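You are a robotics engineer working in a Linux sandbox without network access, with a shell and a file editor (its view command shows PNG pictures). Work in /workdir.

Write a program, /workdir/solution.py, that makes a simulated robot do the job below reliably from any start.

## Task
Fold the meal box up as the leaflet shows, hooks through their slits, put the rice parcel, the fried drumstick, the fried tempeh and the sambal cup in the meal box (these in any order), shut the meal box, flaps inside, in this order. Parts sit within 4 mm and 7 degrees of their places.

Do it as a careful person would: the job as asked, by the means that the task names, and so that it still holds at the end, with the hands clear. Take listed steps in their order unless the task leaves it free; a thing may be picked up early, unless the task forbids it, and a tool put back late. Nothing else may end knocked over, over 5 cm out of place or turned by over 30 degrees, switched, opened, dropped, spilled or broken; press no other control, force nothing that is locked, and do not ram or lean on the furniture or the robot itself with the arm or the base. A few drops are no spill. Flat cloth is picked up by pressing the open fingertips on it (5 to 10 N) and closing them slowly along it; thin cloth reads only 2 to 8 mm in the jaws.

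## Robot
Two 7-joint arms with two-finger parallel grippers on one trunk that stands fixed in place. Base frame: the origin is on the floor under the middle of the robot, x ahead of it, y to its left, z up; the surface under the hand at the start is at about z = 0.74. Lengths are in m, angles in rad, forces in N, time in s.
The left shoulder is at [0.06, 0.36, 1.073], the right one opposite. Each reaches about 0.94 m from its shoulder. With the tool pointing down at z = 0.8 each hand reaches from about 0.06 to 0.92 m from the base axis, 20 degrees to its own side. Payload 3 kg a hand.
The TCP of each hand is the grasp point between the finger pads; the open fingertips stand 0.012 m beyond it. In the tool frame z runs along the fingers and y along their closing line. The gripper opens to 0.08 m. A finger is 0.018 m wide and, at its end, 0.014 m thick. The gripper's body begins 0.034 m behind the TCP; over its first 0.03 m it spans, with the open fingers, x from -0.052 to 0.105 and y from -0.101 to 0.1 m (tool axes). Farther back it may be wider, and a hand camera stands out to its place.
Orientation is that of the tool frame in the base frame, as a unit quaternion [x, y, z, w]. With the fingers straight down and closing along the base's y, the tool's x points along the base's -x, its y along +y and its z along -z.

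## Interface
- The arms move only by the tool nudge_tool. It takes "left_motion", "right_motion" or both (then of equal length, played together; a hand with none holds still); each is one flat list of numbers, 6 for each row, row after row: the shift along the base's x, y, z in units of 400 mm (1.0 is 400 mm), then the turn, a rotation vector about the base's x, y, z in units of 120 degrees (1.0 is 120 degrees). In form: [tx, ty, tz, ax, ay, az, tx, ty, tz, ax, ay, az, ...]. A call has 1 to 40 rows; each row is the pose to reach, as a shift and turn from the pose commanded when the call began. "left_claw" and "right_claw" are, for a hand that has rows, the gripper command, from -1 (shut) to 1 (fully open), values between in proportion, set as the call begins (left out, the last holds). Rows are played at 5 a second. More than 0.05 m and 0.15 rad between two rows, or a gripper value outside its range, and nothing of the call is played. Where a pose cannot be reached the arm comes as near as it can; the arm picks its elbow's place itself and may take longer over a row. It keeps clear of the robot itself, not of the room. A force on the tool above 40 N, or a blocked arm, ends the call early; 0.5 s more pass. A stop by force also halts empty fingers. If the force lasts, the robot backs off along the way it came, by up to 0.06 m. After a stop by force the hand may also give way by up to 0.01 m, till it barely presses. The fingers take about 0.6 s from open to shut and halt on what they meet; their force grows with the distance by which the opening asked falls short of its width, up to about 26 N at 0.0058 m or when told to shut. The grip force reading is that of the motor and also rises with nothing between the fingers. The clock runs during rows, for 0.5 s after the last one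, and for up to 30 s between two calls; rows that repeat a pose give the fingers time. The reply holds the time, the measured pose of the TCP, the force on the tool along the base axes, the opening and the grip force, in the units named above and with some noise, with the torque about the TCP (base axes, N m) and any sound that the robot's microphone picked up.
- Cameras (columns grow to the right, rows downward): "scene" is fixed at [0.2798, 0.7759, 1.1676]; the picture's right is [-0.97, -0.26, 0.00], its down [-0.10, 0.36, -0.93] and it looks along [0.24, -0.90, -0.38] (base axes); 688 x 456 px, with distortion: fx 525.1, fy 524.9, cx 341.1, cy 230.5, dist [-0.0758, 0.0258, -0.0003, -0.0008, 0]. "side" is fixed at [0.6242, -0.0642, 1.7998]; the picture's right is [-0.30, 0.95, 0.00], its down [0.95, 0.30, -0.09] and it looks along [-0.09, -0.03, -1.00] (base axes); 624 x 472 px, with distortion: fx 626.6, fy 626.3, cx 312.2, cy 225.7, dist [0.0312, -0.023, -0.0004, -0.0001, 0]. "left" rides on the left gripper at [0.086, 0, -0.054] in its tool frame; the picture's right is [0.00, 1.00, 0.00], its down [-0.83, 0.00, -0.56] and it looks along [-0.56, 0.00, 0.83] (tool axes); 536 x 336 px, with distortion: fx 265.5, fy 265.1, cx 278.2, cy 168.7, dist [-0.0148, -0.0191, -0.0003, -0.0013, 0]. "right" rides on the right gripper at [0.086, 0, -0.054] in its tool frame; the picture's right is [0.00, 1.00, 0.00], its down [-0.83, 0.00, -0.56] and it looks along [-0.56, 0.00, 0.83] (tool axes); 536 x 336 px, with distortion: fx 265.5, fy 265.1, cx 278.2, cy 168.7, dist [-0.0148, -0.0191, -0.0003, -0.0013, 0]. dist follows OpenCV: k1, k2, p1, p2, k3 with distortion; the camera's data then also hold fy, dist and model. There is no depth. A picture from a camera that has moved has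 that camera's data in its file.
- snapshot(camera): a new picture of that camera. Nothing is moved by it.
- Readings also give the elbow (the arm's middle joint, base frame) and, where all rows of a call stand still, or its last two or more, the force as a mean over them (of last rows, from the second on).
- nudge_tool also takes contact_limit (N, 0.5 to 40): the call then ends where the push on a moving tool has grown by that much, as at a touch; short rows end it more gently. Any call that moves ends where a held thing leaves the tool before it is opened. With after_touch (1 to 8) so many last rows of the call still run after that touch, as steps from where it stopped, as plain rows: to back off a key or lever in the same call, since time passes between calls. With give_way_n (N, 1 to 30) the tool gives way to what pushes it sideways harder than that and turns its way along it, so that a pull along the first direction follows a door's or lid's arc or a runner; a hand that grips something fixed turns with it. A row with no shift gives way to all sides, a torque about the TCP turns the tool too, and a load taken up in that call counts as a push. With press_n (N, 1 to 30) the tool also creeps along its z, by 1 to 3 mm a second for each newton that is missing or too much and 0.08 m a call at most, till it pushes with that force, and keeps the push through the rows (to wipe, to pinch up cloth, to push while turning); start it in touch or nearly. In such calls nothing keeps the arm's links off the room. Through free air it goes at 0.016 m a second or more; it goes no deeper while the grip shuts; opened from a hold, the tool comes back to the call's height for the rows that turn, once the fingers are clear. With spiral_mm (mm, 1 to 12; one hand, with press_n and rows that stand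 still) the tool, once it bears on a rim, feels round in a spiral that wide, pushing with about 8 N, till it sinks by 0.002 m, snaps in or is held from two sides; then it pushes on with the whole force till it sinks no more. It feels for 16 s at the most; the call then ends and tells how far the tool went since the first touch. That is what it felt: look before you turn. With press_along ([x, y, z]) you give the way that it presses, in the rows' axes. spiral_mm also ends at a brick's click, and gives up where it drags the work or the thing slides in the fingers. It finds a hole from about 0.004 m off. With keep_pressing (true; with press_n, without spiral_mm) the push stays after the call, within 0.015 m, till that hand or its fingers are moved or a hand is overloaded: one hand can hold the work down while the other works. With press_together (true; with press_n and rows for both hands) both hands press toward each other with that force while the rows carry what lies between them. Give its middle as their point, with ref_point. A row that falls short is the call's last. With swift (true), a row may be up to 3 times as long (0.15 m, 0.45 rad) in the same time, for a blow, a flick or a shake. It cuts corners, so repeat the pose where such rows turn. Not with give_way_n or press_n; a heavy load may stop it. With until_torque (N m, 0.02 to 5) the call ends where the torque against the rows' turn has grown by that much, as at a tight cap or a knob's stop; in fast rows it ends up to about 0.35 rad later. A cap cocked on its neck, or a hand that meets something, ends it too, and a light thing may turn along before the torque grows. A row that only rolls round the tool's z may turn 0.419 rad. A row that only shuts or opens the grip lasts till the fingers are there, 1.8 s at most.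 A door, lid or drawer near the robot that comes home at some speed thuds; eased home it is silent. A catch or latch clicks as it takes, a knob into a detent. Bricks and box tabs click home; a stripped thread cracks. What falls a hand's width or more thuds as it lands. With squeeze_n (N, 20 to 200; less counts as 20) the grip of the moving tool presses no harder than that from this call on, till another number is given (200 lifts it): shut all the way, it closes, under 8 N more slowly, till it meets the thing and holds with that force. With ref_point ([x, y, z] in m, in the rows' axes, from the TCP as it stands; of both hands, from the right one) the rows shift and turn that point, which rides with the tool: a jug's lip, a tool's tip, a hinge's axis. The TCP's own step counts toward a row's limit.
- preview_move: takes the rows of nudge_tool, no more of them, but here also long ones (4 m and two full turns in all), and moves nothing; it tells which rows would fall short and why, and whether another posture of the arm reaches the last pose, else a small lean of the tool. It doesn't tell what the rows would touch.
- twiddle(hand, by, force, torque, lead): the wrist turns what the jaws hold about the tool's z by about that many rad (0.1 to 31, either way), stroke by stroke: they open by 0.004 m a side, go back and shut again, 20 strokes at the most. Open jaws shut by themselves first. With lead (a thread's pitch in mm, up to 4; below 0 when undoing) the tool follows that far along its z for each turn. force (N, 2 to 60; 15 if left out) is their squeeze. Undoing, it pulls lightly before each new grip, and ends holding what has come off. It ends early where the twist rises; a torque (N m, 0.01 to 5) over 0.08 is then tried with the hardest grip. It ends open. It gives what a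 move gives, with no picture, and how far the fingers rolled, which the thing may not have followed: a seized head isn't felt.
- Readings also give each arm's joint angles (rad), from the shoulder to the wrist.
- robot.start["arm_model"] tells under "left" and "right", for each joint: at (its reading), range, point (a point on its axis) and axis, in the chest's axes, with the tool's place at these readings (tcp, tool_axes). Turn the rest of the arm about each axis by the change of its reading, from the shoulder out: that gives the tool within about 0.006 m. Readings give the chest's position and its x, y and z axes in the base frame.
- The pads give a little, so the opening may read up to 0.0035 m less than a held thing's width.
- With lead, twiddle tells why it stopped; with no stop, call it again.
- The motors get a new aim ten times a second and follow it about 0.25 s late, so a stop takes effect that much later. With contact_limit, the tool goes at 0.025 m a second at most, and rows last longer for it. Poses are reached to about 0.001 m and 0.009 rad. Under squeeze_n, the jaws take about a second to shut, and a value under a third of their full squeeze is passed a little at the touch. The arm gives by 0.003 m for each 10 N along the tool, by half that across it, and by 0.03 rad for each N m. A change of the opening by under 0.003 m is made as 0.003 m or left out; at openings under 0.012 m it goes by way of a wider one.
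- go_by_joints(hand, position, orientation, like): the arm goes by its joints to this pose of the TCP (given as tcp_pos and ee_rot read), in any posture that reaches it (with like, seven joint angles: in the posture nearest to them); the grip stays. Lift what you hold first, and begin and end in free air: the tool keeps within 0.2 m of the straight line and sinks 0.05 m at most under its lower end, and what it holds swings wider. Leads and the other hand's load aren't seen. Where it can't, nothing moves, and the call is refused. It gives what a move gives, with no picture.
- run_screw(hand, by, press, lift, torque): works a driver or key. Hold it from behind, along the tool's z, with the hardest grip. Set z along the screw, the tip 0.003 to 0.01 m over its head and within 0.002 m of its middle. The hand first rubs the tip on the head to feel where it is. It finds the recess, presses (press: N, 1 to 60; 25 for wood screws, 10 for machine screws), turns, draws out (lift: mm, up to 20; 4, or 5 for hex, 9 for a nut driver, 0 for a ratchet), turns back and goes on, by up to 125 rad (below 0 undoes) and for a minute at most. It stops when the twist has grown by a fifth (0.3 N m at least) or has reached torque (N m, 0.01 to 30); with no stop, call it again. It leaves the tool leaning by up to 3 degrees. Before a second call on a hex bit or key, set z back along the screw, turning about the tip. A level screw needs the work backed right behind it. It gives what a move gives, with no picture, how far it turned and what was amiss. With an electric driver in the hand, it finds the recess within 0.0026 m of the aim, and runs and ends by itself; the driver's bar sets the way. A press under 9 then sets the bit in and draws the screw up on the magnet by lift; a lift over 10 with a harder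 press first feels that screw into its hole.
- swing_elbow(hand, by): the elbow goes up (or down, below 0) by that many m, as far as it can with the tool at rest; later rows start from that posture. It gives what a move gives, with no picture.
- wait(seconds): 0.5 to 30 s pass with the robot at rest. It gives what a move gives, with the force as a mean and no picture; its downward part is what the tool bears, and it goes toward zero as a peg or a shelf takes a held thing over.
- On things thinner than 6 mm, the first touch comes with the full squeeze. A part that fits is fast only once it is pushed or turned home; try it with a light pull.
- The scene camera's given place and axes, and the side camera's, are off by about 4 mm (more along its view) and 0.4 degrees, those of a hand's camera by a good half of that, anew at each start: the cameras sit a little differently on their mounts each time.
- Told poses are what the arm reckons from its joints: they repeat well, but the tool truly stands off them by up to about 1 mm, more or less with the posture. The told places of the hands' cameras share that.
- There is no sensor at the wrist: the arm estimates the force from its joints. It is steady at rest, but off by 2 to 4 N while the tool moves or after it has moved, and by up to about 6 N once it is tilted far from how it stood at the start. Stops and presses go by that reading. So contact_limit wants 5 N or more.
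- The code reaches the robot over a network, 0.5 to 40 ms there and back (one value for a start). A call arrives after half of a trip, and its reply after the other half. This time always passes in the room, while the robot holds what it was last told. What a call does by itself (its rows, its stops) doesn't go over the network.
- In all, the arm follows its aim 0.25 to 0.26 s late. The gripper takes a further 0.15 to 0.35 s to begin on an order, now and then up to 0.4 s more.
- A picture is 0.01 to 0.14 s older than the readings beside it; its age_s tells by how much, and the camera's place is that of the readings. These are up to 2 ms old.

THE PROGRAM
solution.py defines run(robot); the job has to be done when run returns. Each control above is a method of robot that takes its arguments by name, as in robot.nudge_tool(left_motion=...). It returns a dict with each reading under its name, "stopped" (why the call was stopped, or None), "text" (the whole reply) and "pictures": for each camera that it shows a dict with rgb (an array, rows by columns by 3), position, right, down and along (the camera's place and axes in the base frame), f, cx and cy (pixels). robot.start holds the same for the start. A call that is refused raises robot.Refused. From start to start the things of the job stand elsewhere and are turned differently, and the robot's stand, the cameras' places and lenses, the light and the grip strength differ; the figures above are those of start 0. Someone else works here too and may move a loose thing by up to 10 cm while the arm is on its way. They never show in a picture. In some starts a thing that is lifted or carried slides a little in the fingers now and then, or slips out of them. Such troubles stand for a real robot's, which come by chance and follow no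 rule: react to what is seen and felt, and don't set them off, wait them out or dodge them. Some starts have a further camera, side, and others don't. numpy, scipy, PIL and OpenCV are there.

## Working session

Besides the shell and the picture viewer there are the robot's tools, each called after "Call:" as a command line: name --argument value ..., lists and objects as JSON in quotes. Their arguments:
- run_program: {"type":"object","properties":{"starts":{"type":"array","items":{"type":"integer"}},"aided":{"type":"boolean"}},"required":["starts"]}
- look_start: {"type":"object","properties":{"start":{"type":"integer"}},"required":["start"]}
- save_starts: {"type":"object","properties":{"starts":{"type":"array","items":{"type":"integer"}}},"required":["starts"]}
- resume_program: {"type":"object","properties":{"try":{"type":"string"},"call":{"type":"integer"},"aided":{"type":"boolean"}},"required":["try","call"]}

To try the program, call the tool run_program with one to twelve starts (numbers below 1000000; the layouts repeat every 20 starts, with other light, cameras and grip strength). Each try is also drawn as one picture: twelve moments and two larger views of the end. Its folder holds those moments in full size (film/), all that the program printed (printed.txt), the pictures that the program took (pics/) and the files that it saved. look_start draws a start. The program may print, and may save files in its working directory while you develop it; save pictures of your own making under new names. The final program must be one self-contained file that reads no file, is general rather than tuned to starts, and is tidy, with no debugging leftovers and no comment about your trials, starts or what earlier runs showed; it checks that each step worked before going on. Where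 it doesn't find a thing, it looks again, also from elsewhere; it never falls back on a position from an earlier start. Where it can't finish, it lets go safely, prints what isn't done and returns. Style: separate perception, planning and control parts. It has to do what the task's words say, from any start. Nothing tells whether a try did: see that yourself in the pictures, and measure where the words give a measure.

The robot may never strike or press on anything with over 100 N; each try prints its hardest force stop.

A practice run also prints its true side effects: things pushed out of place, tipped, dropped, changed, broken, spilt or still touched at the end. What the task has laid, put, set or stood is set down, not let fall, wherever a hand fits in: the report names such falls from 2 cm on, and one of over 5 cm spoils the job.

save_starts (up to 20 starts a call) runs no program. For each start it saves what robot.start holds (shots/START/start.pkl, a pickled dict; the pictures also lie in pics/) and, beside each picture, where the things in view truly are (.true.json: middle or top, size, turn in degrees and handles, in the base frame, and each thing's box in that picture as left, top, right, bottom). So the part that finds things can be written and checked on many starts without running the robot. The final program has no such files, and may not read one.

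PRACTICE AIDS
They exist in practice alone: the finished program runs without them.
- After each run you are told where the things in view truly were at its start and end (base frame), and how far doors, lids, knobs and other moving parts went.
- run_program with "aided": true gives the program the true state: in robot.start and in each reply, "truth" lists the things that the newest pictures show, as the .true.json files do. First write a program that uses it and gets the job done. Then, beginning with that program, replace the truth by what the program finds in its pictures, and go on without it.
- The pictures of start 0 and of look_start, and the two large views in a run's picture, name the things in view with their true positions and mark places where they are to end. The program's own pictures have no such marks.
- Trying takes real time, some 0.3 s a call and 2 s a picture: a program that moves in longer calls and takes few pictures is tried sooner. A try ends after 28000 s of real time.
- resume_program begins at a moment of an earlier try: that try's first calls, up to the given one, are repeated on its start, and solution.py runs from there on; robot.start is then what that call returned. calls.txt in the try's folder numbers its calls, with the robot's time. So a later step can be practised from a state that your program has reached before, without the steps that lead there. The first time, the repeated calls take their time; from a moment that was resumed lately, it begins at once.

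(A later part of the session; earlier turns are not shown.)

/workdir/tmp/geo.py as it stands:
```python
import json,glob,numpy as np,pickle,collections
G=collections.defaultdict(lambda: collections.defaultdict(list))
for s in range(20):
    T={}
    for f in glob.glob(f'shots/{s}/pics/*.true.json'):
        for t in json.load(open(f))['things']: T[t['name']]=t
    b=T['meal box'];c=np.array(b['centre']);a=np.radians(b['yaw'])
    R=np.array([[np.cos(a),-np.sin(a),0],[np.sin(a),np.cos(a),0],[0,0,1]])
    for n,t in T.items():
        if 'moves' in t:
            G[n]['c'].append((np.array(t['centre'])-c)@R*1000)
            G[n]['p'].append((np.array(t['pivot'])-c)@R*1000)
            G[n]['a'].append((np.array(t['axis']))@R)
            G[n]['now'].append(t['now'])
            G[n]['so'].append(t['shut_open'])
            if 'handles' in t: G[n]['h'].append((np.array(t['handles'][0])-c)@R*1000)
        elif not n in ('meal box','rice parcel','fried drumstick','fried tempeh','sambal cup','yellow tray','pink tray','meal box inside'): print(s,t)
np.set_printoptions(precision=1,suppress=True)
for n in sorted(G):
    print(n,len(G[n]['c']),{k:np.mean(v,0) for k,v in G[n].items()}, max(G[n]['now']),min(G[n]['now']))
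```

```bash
        self.arms.go(hand, *way)
        st(self.arms, 'rolled', hand)  #DEV
        self.arms.go(hand, *[tuck_grip_pose(-hand, self.lid(), a) for a in steps(82, 40, 8)])
        self.arms.go(hand, gap=30)
        self.arms.go(hand, self.arms.aim(hand) @ Pose((0, 0, -45)), lookout(-hand))
        self.bench.expect({"tuck": 35})
        self.bench.inspect(*HANDS)

    def bend_lid(self):
        """Push the lid well forward, so that it springs back to where both hands can take its wings."""
        way = [lid_push_pose(-LEFT, lid, 106).at(70) for lid in steps(-6, 66, 7)]
        self.bench.withdraw(*HANDS)
        self.bench.doubts = {"lid": (0, 50), "tuck": (15, 60)}
        self.arms.go(LEFT, way[0].shifted(z=65), *way, gap=0)
        st(self.arms, 'lid bent', LEFT)  #DEV
        self.arms.go(LEFT, *[pose.at(150) for pose in way[:3:-1]], way[4].shifted(z=65), lookout(-LEFT))
        self.bench.expect({"lid": 32})
        self.bench.inspect(*HANDS)

    def shut(self):
        self.bench.withdraw(*HANDS)
        flaps = dict.fromkeys(("tuck", ("wing", LEFT), ("wing", RIGHT)), 90)
        self.bench.doubts = {"lid": (20, 95), **dict.fromkeys(flaps, (0, 90))}
        self.lower_wings(self.lid())
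        self.tuck_in(RIGHT)
        self.bench.expect({"lid": 90, **flaps})
        self.bench.inspect(*HANDS)

    def lower_wings(self, lid):
        """Squeeze both wings in, and swing the lid down till they are between the side walls."""
        def both(*stages, speed, gap=None):
            self.arms.move({hand: [wing_pose(-hand, *stage).at(speed) for stage in stages] for hand in HANDS},
                           None if gap is None else dict.fromkeys(HANDS, gap))
            st(self.arms, f'wings {self.arms.gap(1):.1f} {self.arms.gap(-1):.1f}', 1, -1)  #DEV
        both((lid, -45, 4, 24), speed=FAST, gap=0)
        both((lid, -25, 4, 24), speed=30, gap=24)
        both((lid, -16, 4, 24), (lid, -11, 10, 24), (lid, -4, 13, 24), (lid, 1, 13, 24), (lid, 5.5, 15, 24), speed=20)
        both(*[(lid + max(38 - lid, 0) * t, 5.5, 15 - 2.6 * t, 24 + 26 * t) for t in steps(0, 1, 0.25)], speed=50)
        both(*[(angle, 5.5, 12.4, 50) for angle in steps(44, 61, 6)], speed=40)

    def leave_wing(self, hand):
        self.arms.go(hand, self.arms.aim(hand).shifted(-55 * hand).at(60))

    def tuck_in(self, hand):
        """Take the lid over from the wings with one hand, and steer its flap in while the other backs the box."""
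        def steer(*stages, speed=30):
            self.arms.go(hand, *[tucking_pose(-hand, *stage).at(speed) for stage in stages])
            st(self.arms, f'tuck {stages[-1]}', hand)  #DEV
        start, behind = tucking_pose(-hand, 60, -86, 105), backing_pose(hand, 12)
        round_box = [behind.shifted(190 * hand, 0, 130), behind.shifted(150 * hand, 0, 40)]
        self.arms.go(-hand, *[wing_pose(hand, 61, 5.5 - 2 * t, 12.4 + 4.4 * t, 50, 30 * t) for t in steps(0, 1, 0.25)])
        self.leave_wing(hand)
        self.arms.go(hand, *self.bench.over(hand, start.shifted(z=12), 165), start.at(30), gap=74)
        st(self.arms, 'on lid', hand)  #DEV
        self.leave_wing(-hand)
        steer((68, -92, 87))
        self.arms.go(-hand, *round_box, behind, backing_pose(hand, 0).at(30), gap=0)
        steer((68, -74, 87), (68, -71, 80))
        steer((68, -64.5, 72.5), (68, -56, 67), (68, -49, 65))
        steer((73, -50.5, 63), (77, -53, 62), (79, -55, 62))
        steer((80, -64, 62))
        self.arms.go(-hand, behind.at(60), *reversed(round_box))
        steer((85, -64, 62), (88, -64, 62))
        steer((90, -64, 61), (91.5, -64, 60), speed=10)


def run(robot):
    bench = Bench(robot)
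    tasks = [task for stage in (Folder, Packer, Closer) for task in stage(bench).tasks()]
    tasks = trace_start(bench, tasks)  #DEV
    while tasks and tasks[0].achieve(bench):
        tasks.pop(0)
    if tasks:
        bench.let_go()
        print("Not done:", "; ".join(task.aim for task in tasks))
    else:
        print("The meal box is folded, filled and shut.")
    trace_end(bench)  #DEV
EOF
cat >> dev/dbg.py <<'EOF'
def true_food(food):
    t=TR.get(food.name)
    return t and flat_pose(*(1000*vec(*t['centre'][:2])),1000*t['foot_top_z'][0],t['yaw']+90*(food is TEMPEH)+180*(food is DRUMSTICK))
def ferr(food,p):
    T=true_food(food); return f"err{T.inverse().apply(p.p)} {wrap(p.yaw-T.yaw,food.period):.0f}" if T else f"{p.p} {p.yaw:.0f}"
def trace_food(F,poses):
    P=sorted(poses,key=lambda p:-F.merit(p)-.2*F.on_tray(p))
    log(f'  food{len(VIEWS)}',F.food.name[-6:],*([ferr(F.food,P[0])] if P else []),*[f"{F.merit(p):.2f}{'t'*F.on_tray(p)}" for p in P[:2]])
def trace_held(P,F,hand,nominal,seen):
    log('  held nominal',ferr(F.food,nominal),f'{F.merit(nominal):.2f} seen',ferr(F.food,seen),f'{F.merit(seen):.2f} tilt',TR.get(F.food.name,{}).get('tilt'),f'gap {P.arms.gap(hand):.1f}')
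def trace_stock(P):
    log('  stock',*[f"{f.name[-6:]} {p.p[:2].round()} {p.yaw:.0f} {ferr(f,P.bench.box.frame@p) if TR else ''} t{TR.get(f.name,{}).get('tilt')};" for f,p in P.packed.items()])
TASKS=open('tasks.txt','w'); ALL=[]
def stages():
    S=[getattr(getattr(t.act,'func',t.act),'__self__',None) for t in ALL]
    return [s for s in S if isinstance(s,Folder)][0],[s for s in S if isinstance(s,Packer)][0]
def trace_task(task,B,attempt):
    A=B.arms; F,P=stages(); log(f"== {ALL.index(task)} {task.aim} {'RETRY '*(attempt>0 and ALL.index(task)!=1)}{A.reading['time']}")
    print(repr(dict(n=ALL.index(task),t=A.reading['time'],cmd={h:pz(p) for h,p in A.commanded.items()},box=bz(B.box),mounts={h:pz(m) for h,m in B.mounts.items()},holder=B.holder,
        edge=B.table and int(B.table.edge),place=F.place and pz(F.place),rise={h:float(r) for h,r in F.rise.items()},packed={f.name:pz(p) for f,p in P.packed.items()})),file=TASKS); TASKS.flush()
RESUME=None; LAST=99
def trace_start(B,tasks):
    ALL.extend(tasks)
    if not RESUME: return tasks[:LAST]
    R=RESUME; F,P=stages(); mk=lambda t:Pose(t[0],np.array(t[1])); b=R['box']
    B.arms.commanded={h:mk(t) for h,t in R['cmd'].items()}; B.believe(Box(flat_pose(*b[0],b[1]),b[2])); B.mounts.update({h:mk(m) for h,m in R['mounts'].items()}); B.holder=R['holder']
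    B.table=Table.__new__(Table); B.table.edge=R['edge']; B.table.room=np.full((400,800),99.); F.place=mk(R['place']); F.rise=R['rise']
    P.packed.update({f:mk(R['packed'][f.name]) for f in SPOTS if f.name in R['packed']})
    return tasks[R['n']:LAST]
def trace_end(B):
    for c in('scene','side'):
        with suppress(B.robot.Refused): TR.update(truth(B.robot.snapshot(camera=c)))
    log('END',B.arms.reading['time'],' '.join(f"{n}={TR[n]['now']:g}" for n in TN.values() if n in TR))
EOF
python3 - <<'EOF'
exec(open('/workdir/dev/sub.py').read())
s=open('/workdir/dev/dbg.py').read()
a=s.index('def restore'); b=s.index('def trace_text'); s=s[:a]+s[b:]
a=s.index('def snap('); b=s.index('LR={1'); s=s[:a]+s[b:]
open('/workdir/dev/dbg.py','w').write(s.replace("SL=open('state.txt','w')\n",""))
sub('ctl.py',"        trace_reply(self)  #DEV\n","")
sub('ctl.py','''    def move(self, ways''','''    def pinch(self, hand):
        """Shut the fingers on a piece of card."""
        self.go(hand, gap=0)
        st(self, f'pinched {self.gap(hand):.2f}', hand)  #DEV

    def move(self, ways''')
sub('geo.py',"import re\nfrom functools import cached_property\n","import re\nfrom contextlib import suppress\nfrom functools import cached_property, partial\n")
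sub('geo.py',"FRONT, BACK = -1, 1\n","FRONT, BACK = -1, 1\nENDS = {FRONT: \"front\", BACK: \"back\"}\n")
s=open('/workdir/dev/mk.py').read(); a=s.index("src=''.join"); b=s.index("if 'which_start' in src")
open('/workdir/dev/mk.py','w').write(s[:a]+'''src=''.join(open('/workdir/dev/'+f).read()+'\\n' for f in 'geo.py see.py plan.py ctl.py job.py dbg.py'.split()+[a for a in sys.argv[1:] if a.endswith('.py')])
for f in sys.argv[1:]:
    if '=' in f: src+=f+'\\n'
    if '@' in f:   # run@task : restores the state at the task's first attempt, prints the call to resume at
        r,n=f.split('@'); d=glob.glob(f'/workdir/runs/{r}*')[0] if '_' not in r else '/workdir/runs/'+r
        S=[s for s in map(eval,open(d+'/tasks.txt')) if s['n']==int(n)][0]; src+=f'\\nRESUME={S!r}\\n'
        print('resume',d,[l for l in open(d+'/calls.txt') if l[0].isdigit() and 'snapshot' not in l and float(l.split()[1])<=S['t']+.06][-1])
'''+s[b:])
sub('fake.py',"    solution.run(f)","""    FF=S.FoodFinder; FF.find=lambda s,allowed,_f=FF.find: (_f(s,allowed),{S.true_food(s.food):1} if allowed.sum()>9000 else {})[1]; S.Packer.holds=lambda *a:True
    f.s['text']='time: 0\\nheard: click'; solution.run(f)""")
EOF
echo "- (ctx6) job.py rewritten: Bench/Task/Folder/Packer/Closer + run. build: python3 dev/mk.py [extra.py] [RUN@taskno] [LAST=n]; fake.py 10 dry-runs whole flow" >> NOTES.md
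python3 dev/mk.py && time python3 dev/fake.py 10; grep -E "^==|spot|SETB" tmp/log.txt | tail -14; grep -h -E "pinched|gripped" runs/02[3-9]*/log.txt | cut -c1-30; tail -3 runs/045_start9/calls.txt
```

```text
Not done: calibrate the cameras; fold up the left wall; fold up the right wall; fold the front right hook; fold the back right hook; crease the right wing; bend the back right tab; fold the front left hook; fold the back left hook; crease the left wing; bend the back left tab; hook in the front left corner; hook in the front right corner; hook in the back left corner; hook in the back right corner; turn the box round; put the rice parcel in the box; put the fried drumstick in the box; put the fried tempeh in the box; put the sambal cup in the box; crease the tuck flap; bend the lid forward; shut the lid with its flaps inside
calls 53 pics 39 time 170.2
== 0 find the blank and the table's edge 0.5
== 1 slide the blank to the table's edge 3.3
== 2 calibrate the cameras 39.0
== 2 calibrate the cameras RETRY 69.2
== 2 calibrate the cameras RETRY 101.4
== 2 calibrate the cameras RETRY 133.6
pinched 1.2 241.2 l[-0.2 -0.3 
gripped 0.8 271.4 r[-0.3  1.2 
pinched 2.0 290.1 l[0.5 0.1 0.
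pinched 1.2 433.2 r[-0.1  0.2 
pinched 1.2 433.2 r[-0.3  0.1 
pinched 1.2 433.1 r[-0.3  0.6 
pinched 1.2 433.3 r[-0.5 -0.2 
40 78.9 s nudge_tool
41 78.9 s snapshot
42 78.9 s snapshot
real	0m9.185s
user	0m8.638s
sys	0m0.321s
```

```bash
cd /workdir && ls && ls dev && wc -l dev/*.py
```

```text
dev
pics
runs
shots
solution.py
start0
tmp
L
clear.py
ctl.py
dbg.py
fake.py
geo.py
job.py
kin.py
mk.py
old
plan.py
see.py
sub.py
util.py
vt.py
x1.py
x2.py
x3.py
x4.py
x5.py
x6.py
x7.py
    38 dev/clear.py
   109 dev/ctl.py
    84 dev/dbg.py
    28 dev/fake.py
   165 dev/geo.py
   647 dev/job.py
    18 dev/kin.py
    24 dev/mk.py
   266 dev/plan.py
   413 dev/see.py
     2 dev/sub.py
    23 dev/util.py
    22 dev/vt.py
    40 dev/x1.py
    11 dev/x2.py
    33 dev/x3.py
     7 dev/x4.py
     8 dev/x5.py
    20 dev/x6.py
    13 dev/x7.py
  1971 total
```

```bash
cd /workdir && cat dev/geo.py && cat dev/mk.py && cat dev/fake.py && cat dev/dbg.py
```

```text
import re
from contextlib import suppress
from functools import cached_property, partial

import cv2
import numpy as np
from scipy import ndimage
from scipy.spatial.transform import Rotation

# ======================================================================================
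# Geometry. Lengths are in mm and angles in degrees throughout.
# ======================================================================================

LEFT, RIGHT = 1, -1
HANDS = {LEFT: "left", RIGHT: "right"}
FAST = 220
TABLE = 740
TRAY_FLOOR = 4
TIP = 12


def vec(*values):
    return np.array(values, float)


def sin(angle):
    return np.sin(np.radians(angle))


def cos(angle):
    return np.cos(np.radians(angle))


def heading(v):
    return np.degrees(np.arctan2(v[1], v[0]))


def wrap(angle, period=360):
    return (angle + period / 2) % period - period / 2


def turn(axis, angle):
    return cv2.Rodrigues(np.radians(angle) * np.eye(3)["xyz".index(axis)])[0]


def steps(first, last, step):
    """Evenly spaced values from first to last, no more than step apart."""
    return np.linspace(first, last, int(np.ceil(abs(last - first) / step)) + 1)


class Pose:
    """A rigid placement. As a waypoint it also holds the speed (mm/s) at which it is approached."""

    def __init__(self, p=(0, 0, 0), R=np.eye(3), speed=FAST):
        self.p, self.R, self.speed = np.array(p, float), R, speed

    def __matmul__(self, other):
        return Pose(self.apply(other.p), self.R @ other.R, other.speed)

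    def apply(self, points):
        return np.asarray(points, float) @ self.R.T + self.p

    def inverse(self):
        return Pose(-self.p @ self.R, self.R.T)

    def shifted(self, x=0, y=0, z=0):
        return Pose(self.p + (x, y, z), self.R)

    def lifted_to(self, z):
        return self.shifted(z=max(0, z - self.p[2]))

    def at(self, speed):
        return Pose(self.p, self.R, speed)

    @property
    def yaw(self):
        return heading(self.R[:, 0])


def flat_pose(x, y, z, yaw):
    return Pose((x, y, z), turn("z", yaw))


# The box frame lies on the table under the middle of the floor, with y toward the lid and z up.
CARD = 1.5
FRONT, BACK = -1, 1
ENDS = {FRONT: "front", BACK: "back"}


class Panel:
    """A piece of the blank. Its crease frame has x across the panel, y along the crease and z inside."""

    def __init__(self, parent, hinge, outward, outline, slits=()):
        self.parent = parent
        self.crease = flat_pose(*hinge, CARD / 2, outward)
        self.outline = np.array(outline, float)
        self.slits = [np.array(slit, float) for slit in slits]
        self.length = np.max((self.outline - hinge) @ self.crease.R[:2, 0])

    def fold(self, angle):
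        """The motion that takes the panel from flat to folded, with its parent lying flat."""
        return self.crease @ Pose(R=turn("y", -angle)) @ self.crease.inverse()


def rectangle(x0, x1, y0, y1):
    return [(x0, y0), (x1, y0), (x1, y1), (x0, y1)]


def cut_blank():
    tab = vec((90.3, 62), (130.3, 62), (130.3, 92), (120, 105), (109, 112), (90.3, 113))
    hook = vec((130.3, 66), (135, 66), (141.5, 72), (141.5, 81), (135, 87), (130.3, 87))
    wing = vec((86, 118), (108, 137), (108, 209), (86, 227))
    tuck = [(82, 230.5), (79, 245), (64, 258.5), (-64, 258.5), (-79, 245), (-82, 230.5)]
    panels = {"floor": Panel(None, (0, 0), 0, rectangle(-88, 88, -58, 58))}
    for end in (FRONT, BACK):
        panels["wall", end] = Panel("floor", (0, 58 * end), 90 * end, rectangle(-90.3, 90.3, 58 * end, 116 * end))
    panels["lid"] = Panel(("wall", BACK), (0, 116), 90, rectangle(-86, 86, 116, 230.5))
    panels["tuck"] = Panel("lid", (0, 230.5), 90, tuck)
    for side in HANDS:
        outward = 90 - 90 * side
        slits = [rectangle(96 * side, 119 * side, 12.5 * end, 19.5 * end) for end in (FRONT, BACK)]
        panels["side", side] = Panel("floor", (88 * side, 0), outward,
                                     rectangle(88 * side, 146 * side, -57.5, 57.5), slits)
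        panels["wing", side] = Panel("lid", (86 * side, 0), outward, wing * (side, 1))
        for end in (FRONT, BACK):
            panels["tab", side, end] = Panel(("wall", end), (90.3 * side, 0), outward, tab * (side, end))
            panels["hook", side, end] = Panel(("tab", side, end), (130.3 * side, 0), outward, hook * (side, end))
    return panels


PANELS = cut_blank()


def panel_poses(angles):
    """For each panel, the motion from its place in the flat blank to its place at these fold angles."""
    poses = {"floor": Pose()}
    for name, panel in PANELS.items():
        if panel.parent:
            poses[name] = poses[panel.parent] @ panel.fold(angles.get(name, 0))
    return poses



def lump(y, z, half_sizes, squareness=2):
    """Points on a rounded body about (0, y, z)."""
    around, up = np.meshgrid(np.arange(0, 360, 15), np.arange(-75, 90, 15))
    rays = np.stack([cos(up) * cos(around), cos(up) * sin(around), sin(up)], axis=-1).reshape(-1, 3)
    return rays / np.linalg.norm(rays, squareness, axis=1, keepdims=True) * half_sizes + (0, y, z)


class Food:
    """A food as convex parts. Its frame lies under its middle, with y along it; a turn by period leaves it alike."""

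    def __init__(self, name, colour, period, *parts):
        self.name, self.colour, self.period, self.parts = name, colour, period, parts
        self.width, self.length, self.height = np.ptp(np.vstack(parts), axis=0)


# A colour is a range of hues and the least saturation.
YELLOW, PINK, RED, FRIED, WHITE = ((45, 75), 0.35), ((300, 355), 0.23), ((-9, 15), 0.35), ((12, 41), 0.35), None
RICE = Food("rice parcel", WHITE, 180, lump(0, 16, (27.5, 36.5, 14.5), 3.3))
DRUMSTICK = Food("fried drumstick", FRIED, 360, lump(-21, 15, (21, 31, 14.5)), lump(25, 9, (10.5, 26, 9), 2.5))
TEMPEH = Food("fried tempeh", FRIED, 180, lump(0, 9, (17, 25, 9), 10))
CUP = Food("sambal cup", RED, 15, vec(*[(radius * cos(a), radius * sin(a), z) for a in range(0, 360, 15)
                                        for radius, z in ((14, 0), (21.5, 24), (21.5, 26))]))
#!/usr/bin/env python3
"""mk.py files... : concatenates into solution.py, adds which_start(robot) for experiments"""
import sys,glob,json,re
F={}
for f in glob.glob('/workdir/shots/*/pics/000_scene.json'):
    F[int(f.split('/')[-3])]=json.load(open(f))['position']
src=''.join(open('/workdir/dev/'+f).read()+'\n' for f in 'geo.py see.py plan.py ctl.py job.py dbg.py'.split()+[a for a in sys.argv[1:] if a.endswith('.py')])
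for f in sys.argv[1:]:
    if '=' in f: src+=f+'\n'
    if '@' in f:   # run@task : restores the state at the task's first attempt, prints the call to resume at
        r,n=f.split('@'); d=glob.glob(f'/workdir/runs/{r}*')[0] if '_' not in r else '/workdir/runs/'+r
        S=[s for s in map(eval,open(d+'/tasks.txt')) if s['n']==int(n)][0]; src+=f'\nRESUME={S!r}\n'
        print('resume',d,[l for l in open(d+'/calls.txt') if l[0].isdigit() and 'snapshot' not in l and float(l.split()[1])<=S['t']+.06][-1])
if 'which_start' in src:
    src+=f"\n_FP={F}\ndef which_start(robot):\n    p=robot.start['pictures']['scene']['position']\n    return min(_FP,key=lambda k:np.linalg.norm(p-_FP[k]))\n"
compile(src,'solution.py','exec')
open('/workdir/solution.py','w').write(src)
import symtable,builtins
top=symtable.symtable(src,'solution.py','exec'); known={s.get_name() for s in top.get_symbols() if s.is_assigned() or s.is_imported() or s.is_namespace()}|set(dir(builtins))
def walk(t):
    for s in t.get_symbols():
        if s.is_global() and s.is_referenced() and s.get_name() not in known: print('UNDEFINED',s.get_name(),'in',t.get_name())
    for c in t.get_children(): walk(c)
walk(top)
"""dry run of solution.py with an ideal robot (no physics)"""
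import pickle,sys,json,numpy as np,os,importlib.util
from scipy.spatial.transform import Rotation as Rot
class Fake:
    class Refused(Exception): pass
    def __init__(s,k):
        s.start=pickle.load(open(f'/workdir/shots/{k}/start.pkl','rb')); s.s=dict(s.start); s.n=0;s.pics=0
        s.s['truth']=json.load(open(f'/workdir/shots/{k}/pics/000_scene.true.json'))['things']; s.s['text']='time: 0'
    def wait(s,seconds): s.s['time']+=seconds; return dict(s.s)
    def go_by_joints(s,**a): return dict(s.s)
    def snapshot(s,camera): s.pics+=1; return dict(pictures={camera:s.s['pictures'][camera]},truth=s.s['truth'],text='')
    def nudge_tool(s,**a):
        s.n+=1
        for h in('left','right'):
            if h+'_motion' not in a: continue
            r=np.reshape(a[h+'_motion'],(-1,6)); assert len(r)<=40
            P=np.vstack([np.zeros(3),r[:,:3]*.4]); R=Rot.from_rotvec(np.vstack([np.zeros(3),r[:,3:]*np.radians(120)]))
            assert np.linalg.norm(np.diff(P,axis=0),axis=1).max()<=.05 and (R[1:]*R[:-1].inv()).magnitude().max()<=.15
            s.s[h+'_tcp_pos']=list(s.s[h+'_tcp_pos']+P[-1]); s.s[h+'_ee_rot']=list((R[-1]*Rot.from_quat(s.s[h+'_ee_rot'])).as_quat())
            if h+'_claw' in a: s.s[h+'_finger_gap']=.04*(a[h+'_claw']+1)
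        s.s['time']=round(s.s['time']+len(r)/5+.5,1); return dict(s.s)
if __name__=='__main__':
    os.chdir('/workdir/tmp'); sys.path.insert(0,'/workdir'); import solution
    f=Fake(int(sys.argv[1])); S=solution; real=S.locate_box
    S.locate_box=lambda views,box,*a,**k: real(views,box,*a,**k) if f.pics<=2 else box
    S.fit_box=lambda views,box,*a,_f=S.fit_box,**k: [_f(views,box,*a,**k),box][f.pics>2]
    FF=S.FoodFinder; FF.find=lambda s,allowed,_f=FF.find: (_f(s,allowed),{S.true_food(s.food):1} if allowed.sum()>9000 else {})[1]; S.Packer.holds=lambda *a:True
    f.s['text']='time: 0\nheard: click'; solution.run(f); print('calls',f.n,'pics',f.pics,'time',f.s['time'])
np.set_printoptions(precision=1, suppress=True, linewidth=200)
LOG=open('log.txt','w')
def log(*a):
    print(*a,file=LOG); LOG.flush()
SH={'meal box':'box','left wall':'LW','right wall':'RW','front wall':'FW','back wall':'BW','lid':'LID','tuck flap':'TF','left lid wing':'LWG','right lid wing':'RWG'}
for a in('front','back'):
    for b in('left','right'):
        SH[f'{a} {b} corner tab']=(a[0]+b[0]).upper()+'T'; SH[f'{a} {b} hook']=(a[0]+b[0]).upper()+'H'
def truth(r): return {SH.get(t['name'].replace('meal box ',''),t['name']):t for t in r.get('truth',[])}
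SEEN={}
JL=open('joints.txt','w')
def pz(P): return (P.p.tolist(),P.R.tolist())
def trace_text(A):
    print(A.reading['time'],*[A.reading[n+k] for n in HANDS.values() for k in('_joint angles','_elbow')],file=JL); JL.flush()
    for l in A.reading['text'].split('\n'):
        if (not l.startswith(('time','left','right','chest')) or ':' not in l or ' hand ' in l) and 'stops so far' not in l: log('   !!',l[:150])
def st(A,tag,*hs):
    T=truth(A.reading); b=T.get('box')
    new={k:T[k]['now'] for k in sorted(T) if abs(T[k].get('now',0)-SEEN.get(k,0))>0.7}
    log(tag,A.reading['time'],*[f"{HANDS[h][0]}{A.pose(h).p-A.aim(h).p} F{(A.read(h,'contact_force')@A.frame.R).round()}" for h in hs],
        f"| {A.frame.inverse().apply(1000*vec(*b['centre'])).round()} {wrap(b['yaw']-A.frame.yaw):.0f} t{b['tilt']}" if b else '',' '.join(f"{k}={v:g}" for k,v in new.items()))
    SEEN.update(new)
def js(A): log([(A.reading[n+'_joint angles'],A.reading[n+'_elbow']) for n in HANDS.values()])
LR={1:'R',-1:'L'}; FB={-1:'F',1:'B'}
TN={'lid':'LID','tuck':'TF'}
for s_ in(1,-1):
    TN['side',s_]=LR[s_]+'W'; TN['wing',s_]=LR[s_]+'WG'; TN['wall',s_]=FB[s_]+'W'
    for e_ in(1,-1): TN['tab',s_,e_]=FB[e_]+LR[s_]+'T'; TN['hook',s_,e_]=FB[e_]+LR[s_]+'H'
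LOOKS=open('looks.txt','w'); VIEWS=[]; TR={}
def trace_edge(s): log('edge',[(int(MAP_X[i]),round(float(s[i]),2)) for i in np.flatnonzero((s>.3)&(s==ndimage.maximum_filter1d(s,9)))])
def trace_view(J,hand,reply,parts):
    TR.update(truth(reply)); p=reply['pictures'][HANDS[hand]]
    VIEWS.append(dict(hand=hand,t=J.arms.reading['time'],pos=list(map(float,p['position'])),arms={h:(pz(J.arms.measured(h)),J.arms.gap(h)) for h in HANDS}))
def true_frame():
    b=TR['box']; yaw=b['yaw']
    ax=[heading(TR[k]['axis'])-o for k,o in(('LW',90),('RW',-90),('FW',180),('BW',0),('LID',0)) if k in TR]
    ax=[a for a in ax if abs(wrap(a-yaw))<1]
    if ax: yaw+=wrap(ax[0]-yaw)*0.8
    return flat_pose(b['centre'][0]*1000,b['centre'][1]*1000,740,yaw)
def bz(b): return b and (b.frame.p.tolist(),float(b.frame.yaw),{k:float(v) for k,v in b.angles.items()})
def trace_look(J,views,box,scans):
    rec=dict(views=VIEWS[-len(views):],prior=bz(J.box),box=bz(box),scans=scans,mounts={h:pz(m) for h,m in J.mounts.items()})
    s=f"LOOK{len(VIEWS)} {VIEWS[-1]['t']} {''.join(HANDS[v.hand][0] for v in views)}"
    if box: s+=f" {box.frame.p[:2]} {box.frame.yaw:.1f} a{agreement(views,box):.2f}"
    if 'box' in TR:
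        F=true_frame(); rec['true']=bz(Box(F,{k:TR.get(n,{}).get('now',0) for k,n in TN.items()}))
        if box:
            s+=f" err{F.inverse().apply(box.frame.p)[:2]} {wrap(box.frame.yaw-F.yaw):.1f} "
            s+=' '.join(f"{n}={box.angles[k]:.0f}/{TR[n]['now']:.0f}" for k,n in TN.items() if n in TR and (k in(scans or()) or abs(box.angles[k]-TR[n]['now'])>max(3,300/PANELS[k].length)))
    elif box: s+=' '+' '.join(f"{TN[k]}={box.angles[k]:.0f}" for k in scans or())
    log(s); print(repr(rec),file=LOOKS); LOOKS.flush()
def true_food(food):
    t=TR.get(food.name)
    return t and flat_pose(*(1000*vec(*t['centre'][:2])),1000*t['foot_top_z'][0],t['yaw']+90*(food is TEMPEH)+180*(food is DRUMSTICK))
def ferr(food,p):
    T=true_food(food); return f"err{T.inverse().apply(p.p)} {wrap(p.yaw-T.yaw,food.period):.0f}" if T else f"{p.p} {p.yaw:.0f}"
def trace_food(F,poses):
    P=sorted(poses,key=lambda p:-F.merit(p)-.2*F.on_tray(p))
    log(f'  food{len(VIEWS)}',F.food.name[-6:],*([ferr(F.food,P[0])] if P else []),*[f"{F.merit(p):.2f}{'t'*F.on_tray(p)}" for p in P[:2]])
def trace_held(P,F,hand,nominal,seen):
    log('  held nominal',ferr(F.food,nominal),f'{F.merit(nominal):.2f} seen',ferr(F.food,seen),f'{F.merit(seen):.2f} tilt',TR.get(F.food.name,{}).get('tilt'),f'gap {P.arms.gap(hand):.1f}')
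def trace_stock(P):
    log('  stock',*[f"{f.name[-6:]} {p.p[:2].round()} {p.yaw:.0f} {ferr(f,P.bench.box.frame@p) if TR else ''} t{TR.get(f.name,{}).get('tilt')};" for f,p in P.packed.items()])
TASKS=open('tasks.txt','w'); ALL=[]
def stages():
    S=[getattr(getattr(t.act,'func',t.act),'__self__',None) for t in ALL]
    return [s for s in S if isinstance(s,Folder)][0],[s for s in S if isinstance(s,Packer)][0]
def trace_task(task,B,attempt):
    A=B.arms; F,P=stages(); log(f"== {ALL.index(task)} {task.aim} {'RETRY '*(attempt>0 and ALL.index(task)!=1)}{A.reading['time']}")
    print(repr(dict(n=ALL.index(task),t=A.reading['time'],cmd={h:pz(p) for h,p in A.commanded.items()},box=bz(B.box),mounts={h:pz(m) for h,m in B.mounts.items()},holder=B.holder,
        edge=B.table and int(B.table.edge),place=F.place and pz(F.place),rise={h:float(r) for h,r in F.rise.items()},packed={f.name:pz(p) for f,p in P.packed.items()})),file=TASKS); TASKS.flush()
RESUME=None; LAST=99
def trace_start(B,tasks):
    ALL.extend(tasks)
    if not RESUME: return tasks[:LAST]
    R=RESUME; F,P=stages(); mk=lambda t:Pose(t[0],np.array(t[1])); b=R['box']
    B.arms.commanded={h:mk(t) for h,t in R['cmd'].items()}; B.believe(Box(flat_pose(*b[0],b[1]),b[2])); B.mounts.update({h:mk(m) for h,m in R['mounts'].items()}); B.holder=R['holder']
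    B.table=Table.__new__(Table); B.table.edge=R['edge']; B.table.room=np.full((400,800),99.); F.place=mk(R['place']); F.rise=R['rise']
    P.packed.update({f:mk(R['packed'][f.name]) for f in SPOTS if f.name in R['packed']})
    return tasks[R['n']:LAST]
def trace_end(B):
    for c in('scene','side'):
        with suppress(B.robot.Refused): TR.update(truth(B.robot.snapshot(camera=c)))
    log('END',B.arms.reading['time'],' '.join(f"{n}={TR[n]['now']:g}" for n in TN.values() if n in TR))
```

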